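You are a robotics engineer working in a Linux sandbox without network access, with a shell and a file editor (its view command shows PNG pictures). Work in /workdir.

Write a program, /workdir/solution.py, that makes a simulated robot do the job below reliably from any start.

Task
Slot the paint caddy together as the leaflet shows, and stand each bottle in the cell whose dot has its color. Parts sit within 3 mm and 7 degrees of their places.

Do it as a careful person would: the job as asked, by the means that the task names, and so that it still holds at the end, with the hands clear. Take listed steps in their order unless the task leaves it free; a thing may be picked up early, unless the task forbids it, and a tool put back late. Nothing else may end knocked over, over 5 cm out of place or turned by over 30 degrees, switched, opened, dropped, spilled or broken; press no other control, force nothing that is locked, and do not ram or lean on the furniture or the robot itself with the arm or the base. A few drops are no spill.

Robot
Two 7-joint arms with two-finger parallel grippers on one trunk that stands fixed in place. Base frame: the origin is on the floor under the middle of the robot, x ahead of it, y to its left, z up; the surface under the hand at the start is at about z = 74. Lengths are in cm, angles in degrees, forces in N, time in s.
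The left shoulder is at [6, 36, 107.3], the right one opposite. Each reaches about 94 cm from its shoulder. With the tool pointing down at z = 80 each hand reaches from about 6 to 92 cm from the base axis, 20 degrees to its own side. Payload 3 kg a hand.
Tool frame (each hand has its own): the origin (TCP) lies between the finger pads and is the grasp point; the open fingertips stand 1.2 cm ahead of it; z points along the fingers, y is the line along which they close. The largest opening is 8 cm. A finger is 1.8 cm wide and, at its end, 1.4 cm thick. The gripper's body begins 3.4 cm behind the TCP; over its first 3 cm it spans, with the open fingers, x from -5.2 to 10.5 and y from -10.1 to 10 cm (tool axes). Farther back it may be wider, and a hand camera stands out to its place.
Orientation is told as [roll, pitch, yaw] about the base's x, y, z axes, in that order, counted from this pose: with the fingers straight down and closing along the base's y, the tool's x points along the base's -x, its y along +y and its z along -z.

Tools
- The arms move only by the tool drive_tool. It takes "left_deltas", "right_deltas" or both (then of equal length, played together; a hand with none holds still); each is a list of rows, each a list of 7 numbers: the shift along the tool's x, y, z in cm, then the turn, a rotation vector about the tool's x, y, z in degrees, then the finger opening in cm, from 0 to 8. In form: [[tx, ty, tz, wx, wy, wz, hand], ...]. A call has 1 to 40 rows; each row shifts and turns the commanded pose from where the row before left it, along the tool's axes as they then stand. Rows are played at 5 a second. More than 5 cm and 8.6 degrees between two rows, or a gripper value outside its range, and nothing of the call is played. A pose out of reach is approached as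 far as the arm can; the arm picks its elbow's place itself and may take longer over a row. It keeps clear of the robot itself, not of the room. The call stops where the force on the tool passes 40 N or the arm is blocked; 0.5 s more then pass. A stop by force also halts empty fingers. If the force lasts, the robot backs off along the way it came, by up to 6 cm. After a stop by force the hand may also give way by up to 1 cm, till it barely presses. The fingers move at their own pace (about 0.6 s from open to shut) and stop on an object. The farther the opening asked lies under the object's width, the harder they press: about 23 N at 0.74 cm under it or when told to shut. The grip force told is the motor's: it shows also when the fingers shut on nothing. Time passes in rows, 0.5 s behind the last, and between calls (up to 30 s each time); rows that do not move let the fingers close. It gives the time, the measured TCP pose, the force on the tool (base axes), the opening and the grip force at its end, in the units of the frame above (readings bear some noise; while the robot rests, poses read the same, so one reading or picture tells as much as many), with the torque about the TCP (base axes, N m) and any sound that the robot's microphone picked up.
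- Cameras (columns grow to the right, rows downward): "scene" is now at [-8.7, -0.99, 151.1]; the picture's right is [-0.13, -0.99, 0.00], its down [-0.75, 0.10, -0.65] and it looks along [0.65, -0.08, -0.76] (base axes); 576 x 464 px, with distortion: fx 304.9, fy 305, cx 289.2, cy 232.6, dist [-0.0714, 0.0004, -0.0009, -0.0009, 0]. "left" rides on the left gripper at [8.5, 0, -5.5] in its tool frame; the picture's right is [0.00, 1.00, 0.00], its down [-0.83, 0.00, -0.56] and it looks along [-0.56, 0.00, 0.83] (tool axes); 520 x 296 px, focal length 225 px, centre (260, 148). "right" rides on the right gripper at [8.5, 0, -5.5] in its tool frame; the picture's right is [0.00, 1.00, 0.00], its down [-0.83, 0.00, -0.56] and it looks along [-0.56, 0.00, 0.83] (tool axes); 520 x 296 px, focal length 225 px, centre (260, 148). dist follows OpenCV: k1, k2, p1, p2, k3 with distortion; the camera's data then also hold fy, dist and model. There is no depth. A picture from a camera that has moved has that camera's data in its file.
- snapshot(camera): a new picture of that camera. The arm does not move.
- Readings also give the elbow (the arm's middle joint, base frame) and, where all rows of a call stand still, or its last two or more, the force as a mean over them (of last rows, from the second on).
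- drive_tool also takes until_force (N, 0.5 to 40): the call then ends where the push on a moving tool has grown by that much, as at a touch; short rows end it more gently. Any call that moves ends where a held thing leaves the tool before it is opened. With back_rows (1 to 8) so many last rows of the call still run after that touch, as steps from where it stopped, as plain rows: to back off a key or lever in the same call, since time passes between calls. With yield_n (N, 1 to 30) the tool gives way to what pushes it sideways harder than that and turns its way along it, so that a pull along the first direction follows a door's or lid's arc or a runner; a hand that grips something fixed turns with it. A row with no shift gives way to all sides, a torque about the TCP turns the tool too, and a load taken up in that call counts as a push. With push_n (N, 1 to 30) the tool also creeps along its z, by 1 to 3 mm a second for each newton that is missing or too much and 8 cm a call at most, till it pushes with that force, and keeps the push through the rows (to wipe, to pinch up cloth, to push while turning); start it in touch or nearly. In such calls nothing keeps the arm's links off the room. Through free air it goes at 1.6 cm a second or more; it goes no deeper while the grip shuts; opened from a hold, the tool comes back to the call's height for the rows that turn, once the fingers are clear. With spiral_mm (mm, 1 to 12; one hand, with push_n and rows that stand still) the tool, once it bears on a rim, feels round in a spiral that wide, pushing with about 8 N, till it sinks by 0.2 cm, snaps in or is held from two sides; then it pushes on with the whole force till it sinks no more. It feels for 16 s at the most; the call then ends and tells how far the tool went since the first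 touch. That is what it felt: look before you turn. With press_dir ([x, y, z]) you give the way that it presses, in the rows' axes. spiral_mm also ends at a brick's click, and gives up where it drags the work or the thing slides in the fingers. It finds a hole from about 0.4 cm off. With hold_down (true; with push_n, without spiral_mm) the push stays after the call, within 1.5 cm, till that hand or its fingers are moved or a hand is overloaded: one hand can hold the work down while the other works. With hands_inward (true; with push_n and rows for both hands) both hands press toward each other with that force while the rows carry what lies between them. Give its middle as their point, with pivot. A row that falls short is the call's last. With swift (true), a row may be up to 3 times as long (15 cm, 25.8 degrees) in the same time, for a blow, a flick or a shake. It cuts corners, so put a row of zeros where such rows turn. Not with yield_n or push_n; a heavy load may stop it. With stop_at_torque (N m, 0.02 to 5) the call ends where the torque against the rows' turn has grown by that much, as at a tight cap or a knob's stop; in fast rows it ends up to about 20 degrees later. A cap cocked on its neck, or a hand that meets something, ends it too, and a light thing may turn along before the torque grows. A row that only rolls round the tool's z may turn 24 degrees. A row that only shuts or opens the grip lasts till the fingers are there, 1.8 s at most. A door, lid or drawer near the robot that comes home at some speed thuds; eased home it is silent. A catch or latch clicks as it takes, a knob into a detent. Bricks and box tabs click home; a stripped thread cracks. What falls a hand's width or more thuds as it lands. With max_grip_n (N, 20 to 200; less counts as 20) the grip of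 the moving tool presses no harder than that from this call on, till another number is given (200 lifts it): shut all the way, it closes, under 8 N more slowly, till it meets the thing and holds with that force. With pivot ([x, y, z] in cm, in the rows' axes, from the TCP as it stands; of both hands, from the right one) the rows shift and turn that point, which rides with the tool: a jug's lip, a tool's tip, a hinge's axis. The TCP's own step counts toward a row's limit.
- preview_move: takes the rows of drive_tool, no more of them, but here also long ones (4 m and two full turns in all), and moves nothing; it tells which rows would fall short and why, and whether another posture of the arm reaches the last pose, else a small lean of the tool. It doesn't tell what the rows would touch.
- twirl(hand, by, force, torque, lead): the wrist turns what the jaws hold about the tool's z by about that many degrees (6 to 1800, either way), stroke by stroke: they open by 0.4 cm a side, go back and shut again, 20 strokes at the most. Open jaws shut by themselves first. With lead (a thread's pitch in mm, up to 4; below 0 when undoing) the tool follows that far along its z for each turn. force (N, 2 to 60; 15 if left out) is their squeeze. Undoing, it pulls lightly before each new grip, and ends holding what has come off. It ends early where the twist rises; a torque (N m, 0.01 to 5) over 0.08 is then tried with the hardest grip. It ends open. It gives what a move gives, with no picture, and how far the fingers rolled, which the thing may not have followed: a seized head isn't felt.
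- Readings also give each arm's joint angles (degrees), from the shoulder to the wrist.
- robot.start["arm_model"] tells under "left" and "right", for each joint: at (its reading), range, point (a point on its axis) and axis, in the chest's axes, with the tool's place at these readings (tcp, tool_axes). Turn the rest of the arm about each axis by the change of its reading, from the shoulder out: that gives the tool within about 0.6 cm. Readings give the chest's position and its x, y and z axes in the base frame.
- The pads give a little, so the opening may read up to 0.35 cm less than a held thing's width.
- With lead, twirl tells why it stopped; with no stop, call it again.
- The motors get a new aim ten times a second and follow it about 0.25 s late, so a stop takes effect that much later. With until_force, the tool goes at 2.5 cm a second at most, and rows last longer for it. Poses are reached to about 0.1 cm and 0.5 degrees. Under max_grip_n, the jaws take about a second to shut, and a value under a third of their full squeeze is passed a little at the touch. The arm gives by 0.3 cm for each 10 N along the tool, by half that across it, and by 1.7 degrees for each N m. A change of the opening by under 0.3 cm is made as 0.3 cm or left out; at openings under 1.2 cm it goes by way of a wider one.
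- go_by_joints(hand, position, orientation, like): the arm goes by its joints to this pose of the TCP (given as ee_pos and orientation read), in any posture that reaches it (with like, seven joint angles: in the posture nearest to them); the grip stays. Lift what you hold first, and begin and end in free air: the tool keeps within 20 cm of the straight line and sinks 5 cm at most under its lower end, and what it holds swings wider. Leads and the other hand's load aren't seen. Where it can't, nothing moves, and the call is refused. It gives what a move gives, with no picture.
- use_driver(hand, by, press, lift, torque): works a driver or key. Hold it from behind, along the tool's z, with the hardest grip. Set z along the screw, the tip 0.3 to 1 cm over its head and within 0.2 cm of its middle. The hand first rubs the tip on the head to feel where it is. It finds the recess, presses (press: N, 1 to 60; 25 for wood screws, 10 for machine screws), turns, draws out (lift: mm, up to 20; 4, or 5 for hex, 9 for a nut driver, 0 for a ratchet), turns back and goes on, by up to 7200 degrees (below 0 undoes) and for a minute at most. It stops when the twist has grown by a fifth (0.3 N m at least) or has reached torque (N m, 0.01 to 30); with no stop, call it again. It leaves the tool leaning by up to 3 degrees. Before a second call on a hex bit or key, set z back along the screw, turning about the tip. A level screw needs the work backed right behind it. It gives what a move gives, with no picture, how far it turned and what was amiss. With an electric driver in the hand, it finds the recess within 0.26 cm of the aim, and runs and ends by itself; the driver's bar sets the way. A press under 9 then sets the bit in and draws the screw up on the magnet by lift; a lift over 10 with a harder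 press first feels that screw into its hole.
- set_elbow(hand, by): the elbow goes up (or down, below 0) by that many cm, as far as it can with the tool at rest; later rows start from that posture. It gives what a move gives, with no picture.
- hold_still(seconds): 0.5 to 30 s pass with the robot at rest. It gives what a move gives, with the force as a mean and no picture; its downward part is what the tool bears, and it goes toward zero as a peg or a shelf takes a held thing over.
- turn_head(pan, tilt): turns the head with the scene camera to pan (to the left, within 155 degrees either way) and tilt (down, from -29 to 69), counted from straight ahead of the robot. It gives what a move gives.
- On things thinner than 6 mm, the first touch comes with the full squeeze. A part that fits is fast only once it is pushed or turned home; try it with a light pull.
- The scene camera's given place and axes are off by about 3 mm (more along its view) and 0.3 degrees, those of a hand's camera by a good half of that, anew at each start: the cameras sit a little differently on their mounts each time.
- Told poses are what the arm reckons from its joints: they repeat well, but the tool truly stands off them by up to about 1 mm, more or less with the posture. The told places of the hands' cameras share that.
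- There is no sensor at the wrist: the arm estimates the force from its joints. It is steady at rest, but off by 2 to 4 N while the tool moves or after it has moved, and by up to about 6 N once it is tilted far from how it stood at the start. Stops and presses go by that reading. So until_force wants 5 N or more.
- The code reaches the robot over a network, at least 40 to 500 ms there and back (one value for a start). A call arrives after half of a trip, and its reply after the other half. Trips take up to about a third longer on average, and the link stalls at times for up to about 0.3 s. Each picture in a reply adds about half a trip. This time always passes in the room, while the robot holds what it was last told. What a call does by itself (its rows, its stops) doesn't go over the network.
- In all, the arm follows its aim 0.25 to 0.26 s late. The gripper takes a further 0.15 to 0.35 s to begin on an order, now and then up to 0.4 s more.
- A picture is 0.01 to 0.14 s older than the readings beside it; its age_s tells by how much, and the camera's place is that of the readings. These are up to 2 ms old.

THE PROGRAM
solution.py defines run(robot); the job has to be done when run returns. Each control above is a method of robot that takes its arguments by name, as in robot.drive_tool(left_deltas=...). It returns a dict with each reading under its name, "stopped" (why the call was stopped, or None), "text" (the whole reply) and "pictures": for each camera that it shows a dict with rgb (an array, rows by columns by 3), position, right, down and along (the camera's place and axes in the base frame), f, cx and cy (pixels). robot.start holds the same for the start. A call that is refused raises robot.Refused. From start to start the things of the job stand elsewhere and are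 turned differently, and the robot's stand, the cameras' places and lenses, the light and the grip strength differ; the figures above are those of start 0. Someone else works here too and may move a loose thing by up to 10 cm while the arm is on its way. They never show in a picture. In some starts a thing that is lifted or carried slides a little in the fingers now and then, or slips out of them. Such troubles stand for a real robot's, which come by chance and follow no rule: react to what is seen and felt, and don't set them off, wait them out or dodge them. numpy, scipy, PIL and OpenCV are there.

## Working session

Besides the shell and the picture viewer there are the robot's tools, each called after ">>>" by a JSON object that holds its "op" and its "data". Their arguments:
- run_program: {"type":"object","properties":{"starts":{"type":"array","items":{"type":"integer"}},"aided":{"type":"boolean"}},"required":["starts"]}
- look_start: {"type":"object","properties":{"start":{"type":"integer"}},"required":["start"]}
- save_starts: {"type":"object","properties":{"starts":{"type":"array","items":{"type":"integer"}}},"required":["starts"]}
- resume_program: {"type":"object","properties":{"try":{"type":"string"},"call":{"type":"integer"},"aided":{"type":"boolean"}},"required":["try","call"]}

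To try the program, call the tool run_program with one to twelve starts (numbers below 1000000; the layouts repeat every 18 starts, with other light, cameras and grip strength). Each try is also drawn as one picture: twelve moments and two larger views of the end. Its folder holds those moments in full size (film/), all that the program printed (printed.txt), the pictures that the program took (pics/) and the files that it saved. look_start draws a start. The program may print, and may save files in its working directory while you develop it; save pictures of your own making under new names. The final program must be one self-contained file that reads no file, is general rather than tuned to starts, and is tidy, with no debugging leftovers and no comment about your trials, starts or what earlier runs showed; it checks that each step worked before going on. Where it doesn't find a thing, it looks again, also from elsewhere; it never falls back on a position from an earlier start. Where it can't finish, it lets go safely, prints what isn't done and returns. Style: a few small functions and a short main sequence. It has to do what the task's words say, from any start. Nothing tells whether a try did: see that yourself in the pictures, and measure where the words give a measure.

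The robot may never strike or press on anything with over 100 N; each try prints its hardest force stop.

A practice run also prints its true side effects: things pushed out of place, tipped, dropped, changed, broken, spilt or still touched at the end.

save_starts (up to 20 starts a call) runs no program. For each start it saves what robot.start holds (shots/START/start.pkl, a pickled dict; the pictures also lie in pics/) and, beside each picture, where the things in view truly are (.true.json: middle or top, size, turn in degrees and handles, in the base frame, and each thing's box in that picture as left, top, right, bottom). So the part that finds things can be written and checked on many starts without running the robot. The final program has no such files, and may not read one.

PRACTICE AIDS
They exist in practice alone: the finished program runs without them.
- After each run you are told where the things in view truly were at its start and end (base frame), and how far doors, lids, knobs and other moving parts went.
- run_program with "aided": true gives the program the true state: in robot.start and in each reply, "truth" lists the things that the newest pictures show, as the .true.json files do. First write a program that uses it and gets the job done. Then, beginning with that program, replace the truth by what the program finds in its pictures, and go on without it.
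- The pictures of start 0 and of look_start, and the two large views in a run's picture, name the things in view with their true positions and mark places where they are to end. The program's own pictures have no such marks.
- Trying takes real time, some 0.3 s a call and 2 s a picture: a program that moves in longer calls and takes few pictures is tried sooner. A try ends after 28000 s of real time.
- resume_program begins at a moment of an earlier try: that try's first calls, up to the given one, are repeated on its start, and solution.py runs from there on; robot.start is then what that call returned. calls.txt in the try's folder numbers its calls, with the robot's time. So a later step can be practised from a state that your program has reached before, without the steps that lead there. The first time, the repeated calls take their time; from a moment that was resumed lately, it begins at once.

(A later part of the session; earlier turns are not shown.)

```bash
cd /workdir; wc -l dev/p*.py; ls dev; ls
```

```text
  109 dev/p1_geometry.py
  180 dev/p2_shapes.py
  140 dev/p3_vision.py
  226 dev/p4_find.py
  139 dev/p5_hand.py
  201 dev/p6_bench.py
  212 dev/p7_plan.py
  286 dev/p8_steps.py
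 1493 total
base.py
build.sh
dbg.py
e1.py
e2.py
e3.py
e4.py
e5.py
e6.py
e7.py
e8.py
ed.py
lib.py
mont.py
mounts.pkl
old
p1_geometry.py
p2_shapes.py
p3_vision.py
p4_find.py
p5_hand.py
p6_bench.py
p7_plan.py
p8_steps.py
sum.sh
t_find.py
t_pic.py
t_plan.py
t_rail.py
t_ring.py
t_s2.py
t_s3.py
t_stray.py
t_track.py
u.py
x1.py
__pycache__
dev
pics
runs
shots
solution.py
start0
v
```

```bash
cd /workdir; cat dev/p1_geometry.py dev/p2_shapes.py
```

```text
"""Slots the paint caddy together and stands each bottle in the cell whose dot has its colour.

Lengths are in cm and angles in degrees. A pose is a 4 x 4 matrix in the robot's base frame.
"""
import itertools
from collections import namedtuple
from contextlib import suppress

import cv2
import numpy as np
from scipy.ndimage import maximum_filter1d
from scipy.optimize import linear_sum_assignment
from scipy.spatial import cKDTree
from scipy.spatial.transform import Rotation

TABLE, MAT, FLOOR = 74.0, 74.9, 76.3    # heights of the table, the mat and the caddy's floor
PITCH, THICK, GROOVE, NOTCH = 4.4, 0.6, 0.8, 2.4
SLOTS = PITCH * np.arange(2.5, -3, -1)
CELLS = [(x * PITCH, y * PITCH) for x in (0.5, -0.5) for y in (2, 1, 0, -1, -2)]
X, Y, Z = np.eye(3)


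class Trouble(Exception):
    """A step did not work."""


class NoWay(Trouble):
    """No hand can do a step as things stand."""


# ---------------------------------------------------------------- geometry

def pose(at=(0, 0, 0), turn=(0, 0, 0)):
    """The pose with this origin and rotation vector."""
    T = np.eye(4)
    T[:3, :3], T[:3, 3] = cv2.Rodrigues(np.radians(np.array(turn, float)))[0], at
    return T


def spin(axis, angle):
    return pose(turn=axis * angle)


def flat(x, y, z, yaw=0.0):
    return pose((x, y, z), Z * yaw)


def shifts(offsets):
    moves = np.tile(np.eye(4), (len(offsets), 1, 1))
    moves[:, :3, 3] = offsets
    return moves


def shifted(T, by):
    return pose(by) @ T


def apply(T, points):
    return np.asarray(points, float) @ T[:3, :3].T + T[:3, 3]


def turn_of(T):
    return Rotation.from_matrix(T[:3, :3]).as_rotvec(degrees=True)


def yaw_of(T):
    return np.degrees(np.arctan2(T[1, 0], T[0, 0]))


def norm(v):
    return np.linalg.norm(v, axis=-1)


def unit(v):
    return v / (norm(v)[..., None] + 1e-9)


def grid(*axes):
    return np.stack(np.meshgrid(*axes, indexing='ij'), -1)


def block(*spans, step=0.4):
    """Points that fill the box with these spans along x, y and z."""
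    return grid(*(np.linspace(a, b, int(np.ceil(abs(b - a) / step)) + 1) for a, b in spans)).reshape(-1, 3)


def rectangle(x, y, half_x, half_y):
    return np.array([(x + i * half_x, y + j * half_y, 0) for i, j in ((-1, -1), (1, -1), (1, 1), (-1, 1))])


def ring(radius, count, height=0.0):
    a = (np.arange(count) + 0.5) * 2 * np.pi / count
    return np.column_stack([radius * np.cos(a), radius * np.sin(a), np.full(count, height)])


def along(corners, step, margin=0.08):
    """Points on the sides of a closed outline, and each side's direction."""
    points, ways = [], []
    for a, b in zip(corners, np.roll(corners, -1, 0)):
        length = norm(b - a)
        count = max(1, int((length - 2 * margin) / step))
        share = (margin + (length - 2 * margin) * (np.arange(count) + 0.5) / count) / length
        points.append(a + share[:, None] * (b - a))
        ways.append(np.tile((b - a) / length, (count, 1)))
    return np.vstack(points), np.vstack(ways)


inv = np.linalg.inv
DOWN = spin(Y, 180)


# ---------------------------------------------------------------- the things of the job
# A shape has a cloud of points, a gap(points) that is negative inside it, and an outline(eye):
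# one row for each piece of edge, made by edges().

def edges(points, ways, outs, tones):
    """Rows of an edge's place, its direction, a way across it and how it brightens that way (0: unknown)."""
    table = np.empty((len(points), 10))
    table[:, :3], table[:, 3:6], table[:, 6:9], table[:, 9] = points, ways, outs, tones
    return table


def moved(T, table):
    return edges(apply(T, table[:, :3]), table[:, 3:6] @ T[:3, :3].T, table[:, 6:9] @ T[:3, :3].T, table[:, 9])


class Thing:
    """A shape at a pose. A bottle's seat is the cell that has its colour."""

    def __init__(self, shape, where, fallen=False):
        self.shape, self.pose, self.fallen, self.seat = shape, where, fallen, None

    @property
    def cloud(self):
        return apply(self.pose, self.shape.cloud)

    @property
    def middle(self):
        return apply(self.pose, Z * self.shape.height / 2)

    @property
    def upright(self):
        return self.pose[2, 2] > 0.9

    def hides(self, points, eye, margin):
        """Whether the lines of sight from eye to the points pass through this thing."""
        T = inv(self.pose)
        points, eye = apply(T, points), apply(T, eye)
        rays = eye - points + 1e-9
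        walls = (self.shape.bounds[:, None] + np.array([-margin, margin])[:, None, None] - points) / rays
        enter, leave = np.maximum(walls.min(0).max(1), 0), np.minimum(walls.max(0).min(1), 1)
        hit = enter < leave
        if hit.any():
            shares = np.linspace(enter[hit], leave[hit], 16, axis=1)[..., None]
            hit[hit] = self.shape.gap(points[hit, None] + shares * rays[hit, None]).min(1) < margin
        return hit


class Plate:
    """A flat part: x runs along it, y across it and z up from the middle of its lower edge."""
    pace = 1.0

    def __init__(self, name, *halves):
        loops = [np.array([(x, 0, z) for x, z in half + [(-x, z) for x, z in half[::-1]]], float) for half in halves]
        self.name, self.corners = name, loops[0]
        self.length, self.height = np.ptp(self.corners[:, 0]), self.corners[:, 2].max()
        self.bounds = np.array([self.corners.min(0) - Y * THICK / 2, self.corners.max(0) + Y * THICK / 2])
        self.points, self.ways = (np.vstack(column) for column in zip(*(along(loop, 0.3) for loop in loops)))
        self.outs = np.cross(Y, self.ways)
        self.top = np.ptp(self.corners[self.corners[:, 2] == self.height, 0])
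        self.figure = self.points[::3] + Y * THICK / 2, self.ways[::3]
        ends = np.stack([self.corners, np.roll(self.corners, -1, 0)], 1) + Y * THICK / 2
        self.rims = ends[norm(ends[:, 1] - ends[:, 0]) > self.length / 3]
        mask = cv2.fillPoly(np.zeros((900, 1400), np.uint8), [self._pixels(loop) for loop in loops], 1)
        self.distance = (cv2.distanceTransform(1 - mask, cv2.DIST_L2, 3) - cv2.distanceTransform(mask, cv2.DIST_L2, 3)) / 50
        cloud = np.vstack([block(*self.bounds.T, step=0.3), self.points + Y * THICK / 2, self.points - Y * THICK / 2])
        self.cloud = cloud[self.gap(cloud) < 0.03]

    @staticmethod
    def _pixels(points):
        return np.clip(points[..., ::2] * 50 + (700, 75), 0, (1399, 899)).round().astype(np.int32)

    def gap(self, points):
        column, row = np.moveaxis(self._pixels(points), -1, 0)
        return np.maximum(self.distance[row, column], np.abs(points[..., 1]) - THICK / 2)

    def outline(self, eye):
        """The cut rim is darker than whatever lies beside it, unless it faces up to the light."""
        rim, dark = np.sum(self.outs * unit(eye - self.points), 1) > 0.05, self.outs[:, 2] < 0.5
        tables = []
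        for side in (Y, -Y):
            points = self.points + side * THICK / 2
            if side @ eye > THICK / 2:
                tables.append(edges(points, self.ways, -self.outs, rim & dark))
            else:
                tables.append(edges(points, self.ways, side, dark)[rim])
        ways = unit(np.roll(self.corners, -1, 0) - self.corners)
        facing = np.sum(np.cross(Y, ways) * unit(eye - self.corners), 1) > 0.1
        folds = facing | np.roll(facing, 1)
        tables += [edges(self.corners + y * Y, Y, ways, 0)[folds] for y in (-0.16, -0.05, 0.05, 0.16)]
        return np.vstack(tables)


def notch(x, z, depth):
    """The corners of a notch with a bevelled mouth at height z, from left to right."""
    bevel = z + np.sign(depth) * 0.3
    return [(x - 0.5, z), (x - 0.35, bevel), (x - 0.35, z + depth),
            (x + 0.35, z + depth), (x + 0.35, bevel), (x + 0.5, z)]


COMB = [corner for x in SLOTS[2::-1] for corner in notch(x, 0, NOTCH)] + [(12.4, 0), (12.4, 4.6), (12.2, 4.8)]
DIVIDER = Plate('divider', [(5.9, 0), (5.9, 5.4), (5.72, 5.6)] + notch(PITCH, 5.6, -NOTCH)[::-1]
                + notch(0, 5.6, -NOTCH)[:2:-1])
SIDE = Plate('side', COMB)
HANDLE = Plate('handle', COMB + [(10.05, 4.8), (6.95, 13.8), (6.55, 14.35), (5.9, 14.6)],
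               [(3.05, 13), (3.95, 12.63), (4.3, 11.75), (3.95, 10.87), (3.05, 10.5)])


class Base:
    """The caddy's base: its origin is the middle of its top, and its slots run along x."""
    name, height = 'base', 0.0
    bounds = np.array([(-6.6, -13, MAT - FLOOR), (6.6, 13, 0)])
    cloud = block((-6.6, 6.6), (-13, 13), (0, 0), step=0.3)

    def __init__(self):
        shapes = [(rectangle(0, 0, 6.6, 13), 0.5, -1)] + [(rectangle(0, y, 5.95, 0.35), 0.3, 1) for y in SLOTS]
        shapes += [(ring(1.2, 16) + (x, y, 0), 1, 0) for x, y in CELLS]
        sides = [(*along(corners, step), tone) for corners, step, tone in shapes]
        self.table = np.vstack([edges(points, ways, np.cross(ways, Z), tone) for points, ways, tone in sides])

    def gap(self, points):
        return np.maximum(self.bounds[0] - points, points - self.bounds[1]).max(-1)

    def outline(self, eye):
        return self.table


class Rack:
    """Two rails on the mat, between which a plate stands until it is needed."""
    name, height = 'rack', 1.45

    def __init__(self, plate):
        self.plate, half = plate, min(0.3 * plate.length, 7.5) + 0.3
        self.bounds = np.array([(-half, -1.2, 0), (half, 1.2, self.height)])
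        self.cloud = block((-half, half), (-1.2, 1.2), (self.height,) * 2, step=0.3)
        sides = [along(rectangle(0, y, half, 0.4) + Z * z, 0.3) for y in (-0.76, 0.76) for z in (0, self.height)]
        self.table = np.vstack([edges(points, ways, np.cross(ways, Z), 0) for points, ways in sides])

    def gap(self, points):
        box = np.maximum(self.bounds[0] - points, points - self.bounds[1]).max(-1)
        return np.maximum(box, 0.55 - np.abs(points[..., 1]))

    def outline(self, eye):
        return self.table


class Bottle:
    """A paint bottle: z runs up its axis from its foot to its white cap."""
    name, height, pace = 'bottle', 10.0, 2.5
    bounds = np.array([(-1.7, -1.7, 0), (1.7, 1.7, 10)])

    def __init__(self):
        self.cloud = np.vstack([ring(self.radius(z), 28, z) for z in np.linspace(0, 10, 31)]
                               + [ring(r, 12, z) for r in (0.1, 0.5, 0.9) for z in (0, 10)])
        half = [(1.7, 0), (1.7, 7.2), (1.25, 8.1), (1.25, 10)]
        self.figure = along(np.array([(x, 0, z) for x, z in half + [(-x, z) for x, z in half[::-1]]]), 0.5)
        self.rims = np.array([[(1.7, 0, a), (1.7, 0, b)] for a, b in ((0, 7.2), (1.7, 4.35))])

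    @staticmethod
    def radius(z):
        return np.interp(z, (7.2, 8.1), (1.7, 1.25))

    def gap(self, points):
        return np.maximum(norm(points[..., :2]) - self.radius(points[..., 2]), np.abs(points[..., 2] - 5) - 5)

    def outline(self, eye):
        circles = [ring(1.7, 32, 0.35), ring(1.7, 16, 1.7), ring(1.7, 16, 4.35),
                   ring(1.25, 32, 8.15), ring(1.25, 40, 10), ring(0.95, 28, 10.05)]
        tables = [edges(points, np.cross(Z, points), points * (1, 1, 0), 0) for points in circles]
        heights = np.r_[0.5:7.1:0.3, 8.3:9.9:0.3]
        radii = self.radius(heights)
        for sign in (1, -1):
            a = np.arctan2(eye[1], eye[0]) + sign * np.arccos(radii / max(norm(eye[:2]), 1.7))
            outs = np.column_stack([np.cos(a), np.sin(a), 0 * a])
            tables.append(edges(outs * radii[:, None] + heights[:, None] * Z, Z, outs, 0))
        return np.vstack(tables)


BASE, BOTTLE = Base(), Bottle()
```

```bash
cd /workdir; cat dev/p3_vision.py dev/p4_find.py
```

```text
# ---------------------------------------------------------------- pictures

CAMERA = pose((8.5, 0, -5.5), Y * -34.22) @ spin(Z, 90)
FINGER = [grid((-1.1, 1.1), (-0.1, 1.6), (-0.8, 1.4)).reshape(-1, 3),
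          np.vstack([grid((-1.2, 1.2), (0.6, 1.7), [-0.5]), grid((-1.4, 1.4), (0.7, 3.0), [-3.6])]).reshape(-1, 3)]


class View:
    """A hand camera's picture, with the camera's pose and the pixels that the fingers hide."""

    def __init__(self, picture, mount, opening):
        self.rgb = cv2.GaussianBlur(picture['rgb'].astype(np.float32), (0, 0), 0.6)
        self.f, self.centre = picture['f'], np.array([picture['cx'], picture['cy']]) - 0.5
        told = np.eye(4)
        axes = np.column_stack([picture[k] for k in ('right', 'down', 'along')])
        told[:3, :3], told[:3, 3] = Rotation.from_matrix(axes).as_matrix(), picture['position']
        self.told, self.pose, self.tool = told, told @ mount, told @ inv(CAMERA)
        shade = np.log(cv2.GaussianBlur(self.rgb, (0, 0), 0.6) + 25)
        self.slopes = [cv2.Sobel(shade, -1, 1 - k, k, scale=1 / 8) for k in (0, 1)]
        self.free = np.zeros(self.rgb.shape[:2], np.uint8)
        self.free[3:-3, 3:-3] = 1
        for sign, part in itertools.product((1, -1), FINGER):
            corners = apply(self.tool, (part + Y * opening / 2) * (1, sign, 1))
            cv2.fillConvexPoly(self.free, cv2.convexHull(self.project(corners).round().astype(np.int32)), 0)

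    @property
    def eye(self):
        return self.pose[:3, 3]

    def project(self, points):
        p = (points - self.eye) @ self.pose[:3, :3]
        return np.clip(self.centre + self.f * p[..., :2] / np.maximum(p[..., 2:], 0.01), -5000, 5000)

    def read(self, pixels, image):
        at = pixels.reshape(-1, pixels.shape[-2], 2).astype(np.float32)
        values = cv2.remap(image, at, None, cv2.INTER_LINEAR, borderMode=cv2.BORDER_REPLICATE)
        return values.reshape(pixels.shape[:-1] + image.shape[2:])

    def colours(self, points):
        return self.read(self.project(points), self.rgb)

    def rise(self, pixels, ways):
        """How fast each colour brightens at the pixels along the ways."""
        return sum(self.read(pixels, slope) * ways[..., k, None] for k, slope in enumerate(self.slopes))

    def sees(self, points, things=(), margin=0.1):
        seen = self.read(self.project(points), self.free) > 0
        for thing in things:
            seen[seen] = ~thing.hides(points[seen], self.eye, margin)
        return seen


def outline_of(view, things, others):
    """The edges of the things that the view should show, given what else is in the way."""
    table = np.vstack([moved(t.pose, t.shape.outline(apply(inv(t.pose), view.eye))) for t in things])
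    table = table[view.sees(table[:, :3], others)]
    return table[view.sees(table[:, :3], things, -0.04)] if len(table) else table


def normals(view, table):
    """The way across each edge in the picture."""
    at, ahead, out = (view.project(table[:, :3] + 0.02 * way) for way in (0, table[:, 3:6], table[:, 6:9]))
    normal = unit(ahead - at)[:, ::-1] * (1, -1)
    return normal * np.where(np.sum(normal * (out - at), 1) < 0, -1, 1)[:, None]


def find_edges(view, table, span):
    """Seeks each edge within span pixels. Gives the pixels found, the normals there and how clear each edge is."""
    at, normal, tones = view.project(table[:, :3]), normals(view, table), table[:, 9:]
    steps = np.arange(-span - 1.25, span + 1.3, 0.25)
    line = view.read(at[:, None] + steps[:, None] * normal[:, None], view.rgb)
    change = line[:, 8:] - line[:, :-8]
    rise = np.where(tones != 0, tones * change.sum(-1) / 3 ** 0.5, norm(change))
    steps = steps[4:-4]
    peaks = (rise[:, 1:-1] >= rise[:, :-2]) & (rise[:, 1:-1] > rise[:, 2:])
    best = np.argmax(peaks * np.maximum(rise[:, 1:-1], 0) / (1 + (steps[1:-1] / span) ** 2), 1)
    rows = np.arange(len(at))
    a, b, c = (rise[rows, best + k] for k in range(3))
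    offset = steps[best + 1] + 0.125 * np.clip((a - c) / np.minimum(a - 2 * b + c, -1e-6), -1, 1)
    contrast = np.maximum(b, 0) / (norm(line[rows, best + 5]) + 25)
    return at + offset[:, None] * normal, normal, peaks[rows, best] * np.clip(contrast / 0.15 - 0.2, 0, 1)


def fit(things, views, spread, others=(), spans=(4, 2.5, 1.5, 1.5), mount=False):
    """Moves the things as one until their outline lies on the edges in the views.

    spread says how far the first may be off along and about its own axes. With mount, the camera's seat
    on the hand is corrected too. Gives the first thing's new pose and the share of the outline found."""
    spread = np.r_[spread, 0.3, [0.2] * 3 * mount, [0.25] * 3 * mount] + 1e-6
    start, seats = things[0].pose, [view.pose for view in views]
    state, share = np.zeros(len(spread)), 0.0

    def place(s):
        for view, seat in zip(views, seats):
            view.pose = seat @ pose(s[7:10], s[10:13]) if mount else seat
        return start @ pose(s[:3], s[3:6])

    def misses(s):
        T = place(s)
        return np.concatenate([np.sum((view.project(apply(T, points)) - pixels) * normal, 1) + s[6] * tone
                               for view, points, tone, pixels, normal, _ in found])

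    for span in spans:
        T, found = place(state), []
        for view in views:
            table = outline_of(view, [Thing(t.shape, T @ inv(start) @ t.pose) for t in things], others)
            if len(table) > 8:
                found.append((view, apply(inv(T), table[:, :3]), table[:, 9], *find_edges(view, table, span)))
        if not found:
            return start, 0.0
        clear, miss = np.concatenate([f[-1] for f in found]), misses(state)
        slope = np.column_stack([(misses(state + 1e-3 * d) - miss) / 1e-3 for d in np.eye(len(state))])
        step = np.zeros(len(state))
        for scale in span * np.array([0.8, 0.5, 0.35, 0.3]):
            weight = 2 * clear / (1 + ((miss + slope @ step) / scale) ** 2) ** 2
            step = -np.linalg.solve(slope.T * weight @ slope + np.diag(spread ** -2.0),
                                    slope.T * weight @ miss + state / spread ** 2)
        state += step
        share = np.sum(clear * (np.abs(miss + slope @ step) < 0.8)) / (len(clear) + 10)
    fit.rms = np.sqrt(np.sum(weight * (miss + slope @ step) ** 2) / (weight.sum() + 1e-9)); fit.state = state; fit.n = len(clear)  # DEV
    return place(state), share


def scan(thing, views, moves, others=(), costs=0):
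    """The best of these small moves of a thing in its own frame, as a score and the moved thing."""
    poses, total, count = thing.pose @ moves, np.zeros(len(moves)), 30
    for view in views:
        table = outline_of(view, [thing], others)
        table = table[::len(table) // 160 + 1]
        if len(table):
            points = apply(inv(thing.pose), table[:, :3]) @ poses[:, :3, :3].transpose(0, 2, 1) + poses[:, None, :3, 3]
            normal, at = normals(view, table), view.project(points)
            across, aside = view.rise(at, normal), view.rise(at, normal[:, ::-1] * (1, -1))
            rise = np.where(table[:, 9] != 0, table[:, 9] * across.sum(-1) / 3 ** 0.5, norm(across))
            total += np.clip((rise - norm(aside)) / 0.12, -0.3, 1).sum(1)
            count += len(table)
    scores = total / count - costs
    return scores.max(), Thing(thing.shape, poses[scores.argmax()])


# ---------------------------------------------------------------- finding things on the table

CELL = 0.2
PLAN = grid(np.arange(15, 110, CELL), np.arange(-80, 65, CELL), [0])[:, :, 0]


def line_map(views, z):
    """A map of the edges that the views show at height z: complex numbers with twice the edge's direction."""
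    total, count = 0, 0
    for view in views:
        at = view.project(PLAN + Z * z)
        shade = np.log(view.read(at, view.rgb) + 25)
        seen = view.read(at, view.free) * np.minimum(35 / norm(PLAN + Z * z - view.eye), 1) ** 2
        slope = cv2.Sobel(shade, -1, 0, 1) + 1j * cv2.Sobel(shade, -1, 1, 0)
        doubled = -np.sum(slope ** 2, -1)
        total, count = total + seen * doubled / (np.abs(doubled) + 0.3), count + seen
    return total / (count + 1)


def matches(lines, points, ways, weights, z, count, yaws):
    """The poses at height z at which a flat figure of edges matches a line map best, the best first."""
    size = int(norm(points[:, :2]).max() / CELL) + 4
    parts = [cv2.GaussianBlur(part.astype(np.float32), (0, 0), 0.7) for part in (lines.real, lines.imag)]
    best, turn = np.full(lines.shape, -9, np.float32), np.zeros(lines.shape)
    for yaw in yaws:
        kernel = np.zeros((2 * size + 1,) * 2, complex)
        cells = (apply(spin(Z, yaw), points)[:, :2] / CELL).round().astype(int) + size
        np.add.at(kernel, tuple(cells.T), weights * ((ways[:, 0] + 1j * ways[:, 1]) * np.exp(1j * np.radians(yaw))) ** 2)
        match = sum(cv2.filter2D(part, -1, k.astype(np.float32)) for part, k in zip(parts, (kernel.real, kernel.imag)))
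        turn[match > best], best = yaw, np.maximum(match, best)
    peaks = np.argwhere(best == cv2.dilate(best, np.ones((9, 9))))
    peaks = peaks[np.argsort(-best[tuple(peaks.T)])[:count]]
    return [flat(*PLAN[i, j, :2], z, turn[i, j]) for i, j in peaks]


def find_base(views):
    """The base's pose and the share of its outline that shows there."""
    guesses = matches(line_map(views, FLOOR), BASE.table[:, :3], BASE.table[:, 3:6], 1, FLOOR, 4, range(-90, 90, 3))
    return max((fit([Thing(BASE, T)], views, [1, 1, 0.1, 0, 0, 3], spans=(6, 4, 2, 1.5)) for T in guesses),
               key=lambda result: result[1])


LYING = pose((-5, 0, 1.7), Y * 90)


def guesses(shape, views, lying):
    """Rough poses at which a thing of this shape may stand or lie, by the figure that it shows from above."""
    if shape is BOTTLE and lying:
        points, ways = (np.vstack(c) for c in zip(along(rectangle(-1, 0, 4, 1.85), 0.1), along(rectangle(4, 0, 1, 1.3), 0.1)))
        lines = line_map(views, (TABLE + MAT) / 2 + 1.7)
        return [shifted(T, Z * z) @ LYING for T in matches(lines, points, ways, 1, 0, 40, range(0, 360, 5)) for z in (TABLE, MAT)]
    if shape is BOTTLE:
        points = np.vstack([ring(1.25, 60), ring(0.95, 40)])
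        return [T for z in (TABLE, MAT, FLOOR) for T in matches(line_map(views, z + 10), points, unit(np.cross(Z, points)), 1, z, 25, [0])]
    rim = grid(np.arange(-shape.top / 2 - 2, shape.top / 2 + 2.01, 0.1), (-THICK / 2, THICK / 2), [0]).reshape(-1, 3)
    weights = np.where(np.abs(rim[:, 0]) < shape.top / 2, 1, -1)
    return matches(line_map(views, MAT + shape.height), rim, np.tile(X, (len(rim), 1)), weights, MAT, 60, range(-90, 90, 2))


def tint(colour, white):
    """A colour's hue and lightness next to a white that lies in the same light."""
    ratio = np.minimum(colour / (white + 1), 1.2)
    return np.r_[(ratio - ratio.mean()) / (ratio.max() + 0.15), 0.7 * ratio.mean()]


def dot_tints(base, views):
    spots = [apply(base, ring(0.6, 8) + (x, y, 0)) for x, y in CELLS]
    colours = np.array([np.median(np.vstack([view.colours(p)[view.sees(p)] for view in views]), 0) for p in spots])
    return np.array([tint(colour, colours[colours.min(1).argmax()]) for colour in colours])


def paint(bottle, views, others):
    """The tint of a bottle's body, or None if no view shows it with a white cap."""
    tints = []
    for view in views:
        eye = apply(inv(bottle.pose), view.eye)
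        turns = [bottle.pose @ spin(Z, np.degrees(np.arctan2(eye[1], eye[0])) + a) for a in (-30, -10, 10, 30)]
        body, cap = (np.vstack([apply(T, block((r, r), (0, 0), span)) for T in turns])
                     for r, span in ((1.7, (5, 6.8)), (1.25, (8.4, 9.4))))
        body, cap = (view.colours(p)[view.sees(p, others)] for p in (body, cap))
        if norm(eye[:2]) > 6 and min(len(body), len(cap)) > 8:
            white = np.median(cap, 0)
            tints.append(np.r_[tint(np.median(body, 0), white), white.min() / white.max()])
    return np.median(tints, 0) if tints else None


def seek(thing, views, others, reach):
    """The thing moved level, by up to reach along its x, to where the views show it best, with the score."""
    steps = grid(np.arange(-reach, reach + 0.01, 0.3), np.arange(-0.9, 0.91, 0.3), [0]).reshape(-1, 3)
    return scan(thing, views, shifts(steps if thing.upright else steps @ LYING[:3, :3]), others)


def presence(thing, views, others):
    """How well the views show a thing just where it is thought to be."""
    return scan(thing, views, shifts(block((-0.1, 0.1), (-0.1, 0.1), (-0.1, 0.1), step=0.1)), others)[0]


def refine(thing, views, others):
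    """How surely the views show a thing near this pose, and the thing where they show it."""
    thing = seek(thing, views, others, 0.9)[1]
    spread = [0.4, 0.4, 0.1, 0, 0, 2] if thing.upright else [0.15, 0.4, 0.4, 4, 0, 0]
    T, share = fit([thing], views, spread, others, spans=(3, 2, 1.5))
    return min(presence(Thing(thing.shape, T), views, others), share), Thing(thing.shape, T)


def overlap(thing, others):
    """Whether a good part of a thing lies in any of the others."""
    return any(np.mean(other.shape.gap(apply(inv(other.pose), thing.cloud[::7])) < 0.05) > 0.12
               for other in others if norm(other.middle - thing.middle) < 26)


def candidates(shape, count, views, known, lying=False):
    """Guesses, each with how sure it is, where so many things of this shape stand, or lie on the table."""
    rough = [seek(Thing(shape, T), views, (), 0.9 if shape is BOTTLE else 3) for T in guesses(shape, views, lying)]
    tried = []
    for _, thing in sorted(rough, key=lambda result: -result[0]):
        if len(tried) < count + 14 and all(norm(thing.middle - other.middle) > 0.7 for other in tried) and not overlap(thing, known):
            tried.append(thing)
    return [refine(thing, views, known) for thing in tried]


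# ---------------------------------------------------------------- finding things that have fallen

def frames(at, ways, ups):
    """Poses at these places whose z runs along the ways and whose y is as near to the ups as it can be."""
    at, z, ups = np.broadcast_arrays(at, unit(ways), ups)
    x = unit(np.cross(ups, z))
    poses = shifts(at)
    poses[:, :3, :3] = np.stack([x, np.cross(z, x), z], -1)
    return poses


class Sketch:
    """The straight edges in a view, but for those of known things and those in an earlier view from the same place."""

    def __init__(self, view, known, earlier=None):
        explained = np.zeros_like(view.free)
        for pixel in view.project(outline_of(view, known, ())[:, :3]):
            cv2.circle(explained, pixel.round().astype(int), 2, 1, -1)
        shade = np.clip(90 * np.log(view.rgb.mean(-1) / 25 + 1), 0, 255).astype(np.uint8)
        ends = cv2.createLineSegmentDetector(quant=1.0).detect(shade)[0].reshape(-1, 2, 2)
        pixels, normal = np.linspace(ends[:, 0], ends[:, 1], 9, axis=1), unit(ends[:, 1:] - ends[:, :1])[..., ::-1] * (1, -1)
        fresh = view.read(pixels, np.uint8(view.free > explained)) > 0
        if earlier:
            now = view.rise(pixels, normal)
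            changes = [norm(earlier.rise(pixels + step * normal, normal) - now) for step in (-1, -0.5, 0, 0.5, 1)]
            fresh &= np.min(changes, 0) > 0.4 * norm(now)
        ends = ends[fresh.mean(1) > 0.4]
        lengths, self.image = norm(ends[:, 1] - ends[:, 0]), np.zeros((*shade.shape, 2), np.float32)
        for a, b in ends[np.argsort(lengths)]:
            doubled = complex(*unit(b - a)) ** 2
            cv2.line(self.image, a.round().astype(int), b.round().astype(int), (doubled.real, doubled.imag), 2)
        self.view, self.image = view, cv2.GaussianBlur(self.image, (0, 0), 1) * view.free[..., None]
        pixels = (ends[lengths > 12] - view.centre) / view.f
        self.rays = np.dstack([pixels, np.ones(pixels.shape[:2])]) @ view.pose[:3, :3].T
        self.planes = unit(np.cross(self.rays[:, 0], self.rays[:, 1]))

    def agreement(self, points, ways):
        """For each row of points on edges, the share that lies on the sketch and runs the same way."""
        at = self.view.project(points)
        (u, v), drawn = np.moveaxis(unit(self.view.project(points + 0.1 * ways) - at), -1, 0), self.view.read(at, self.image)
        return np.mean(np.maximum(drawn[..., 0] * (u * u - v * v) + drawn[..., 1] * 2 * u * v, 0) ** 2, -1)


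def crossings(a, b):
    """The ends in space of each edge of sketch a, for each edge of sketch b that can be the same one."""
    i, j = np.nonzero(np.abs(a.planes @ b.planes.T - 0.2) < 0.79)
    ends = [p.view.eye + p.rays[m] * ((q.planes[n] @ (q.view.eye - p.view.eye))[:, None]
                                      / np.einsum('ikc,ic->ik', p.rays[m], q.planes[n]))[..., None]
            for p, m, q, n in ((a, i, b, j), (b, j, a, i))]
    lengths, heights = norm(ends[0][:, 1] - ends[0][:, 0]), ends[0][..., 2]
    return ends[0][(np.abs(lengths - 14) < 12) & (norm(ends[0] - ends[1]).sum(1) < lengths)
                   & (heights.min(1) > TABLE - 0.2) & (heights.max(1) < FLOOR + HANDLE.height + 1)]


def lines_in(sketches, where, count=200):
    """The edges in space that the sketches show best, among those whose middles pass the test where."""
    ends = np.vstack([crossings(a, b) for a, b in itertools.permutations(sketches, 2)])
    ends = ends[where(ends.mean(1))][:30000]
    points, ways = np.linspace(ends[:, 0], ends[:, 1], 10, axis=1), ends[:, 1:] - ends[:, :1]
    support = (sum(sketch.agreement(points, unit(ways)) for sketch in sketches) - 1) * norm(ways[:, 0]) ** 0.5
    ends, lines = ends[np.argsort(-support)], []
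    while len(ends) and len(lines) < count:
        lines.append(ends[0])
        ends = ends[norm(ends - ends[0]).max(1) > 0.8]
    return lines


def poses_on(line, shape):
    """The poses in which one of a shape's long edges lies on a line and shares an end with it."""
    rolls = np.array([spin(Z, roll) for roll in range(0, 360, 12 if shape is BOTTLE else 4)])
    rims = shape.rims[norm(shape.rims[:, 1] - shape.rims[:, 0]) > norm(line[1] - line[0]) - 1]
    rims = np.vstack([rims, rims[:, ::-1]])
    lines = np.array([line, line[::-1]])
    starts, corners = frames(lines[:, 0], lines[:, 1] - lines[:, 0], Z + 0.01 * X), frames(rims[:, 0], rims[:, 1] - rims[:, 0], Y)
    poses = (starts[:, None, None] @ rolls[:, None] @ inv(corners)).reshape(-1, 4, 4)
    lowest = np.min(poses[:, 2, :3] @ shape.figure[0].T, 1) + poses[:, 2, 3]
    return poses[(lowest > TABLE - 0.3) & (poses[:, 2, 1] > -0.4)]


def settle(thing, views, others):
    """How surely the views show a thing near this pose, however it is turned, and the thing where they show it."""
    T, share = fit([thing], views, [0.4, 0.4, 0.4, 4, 4, 4 * (thing.shape is not BOTTLE)], others, spans=(4, 3, 2, 1.5, 1.5))
    if thing.shape is BOTTLE:
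        T = frames(T[None, :3, 3], T[:3, 2], np.cross(Z + 0.01 * X, T[:3, 2]))[0]
    return min(presence(Thing(thing.shape, T), views, others), share), Thing(thing.shape, T, fallen=True)


def strays(shape, sketches, lines, known, count=16):
    """Guesses, each with how sure it is, where a thing of this shape lies or leans."""
    rough = []
    for poses in filter(len, (poses_on(line, shape) for line in lines)):
        scores = 0
        for sketch in sketches:
            turned = frames(poses[:, :3, 3], poses[:, :3, 2], sketch.view.eye - poses[:, :3, 3]) if shape is BOTTLE else poses
            points, ways = (column @ turned[:, :3, :3].transpose(0, 2, 1) for column in shape.figure)
            scores += sketch.agreement(points + turned[:, None, :3, 3], ways)
        rough += [(scores[k], Thing(shape, poses[k])) for k in np.argsort(-scores)[:2]]
    tried = []
    for _, thing in sorted(rough, key=lambda result: -result[0]):
        if len(tried) < count and all(np.abs(thing.pose - other.pose)[:3, 2:].max() > 0.6 for other in tried) and not overlap(thing, known):
            tried.append(thing)
    strays.rough = sorted([r[0] for r in rough])[::-1][:10]  # DEV
    return [settle(thing, [sketch.view for sketch in sketches], known) for thing in tried]
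```

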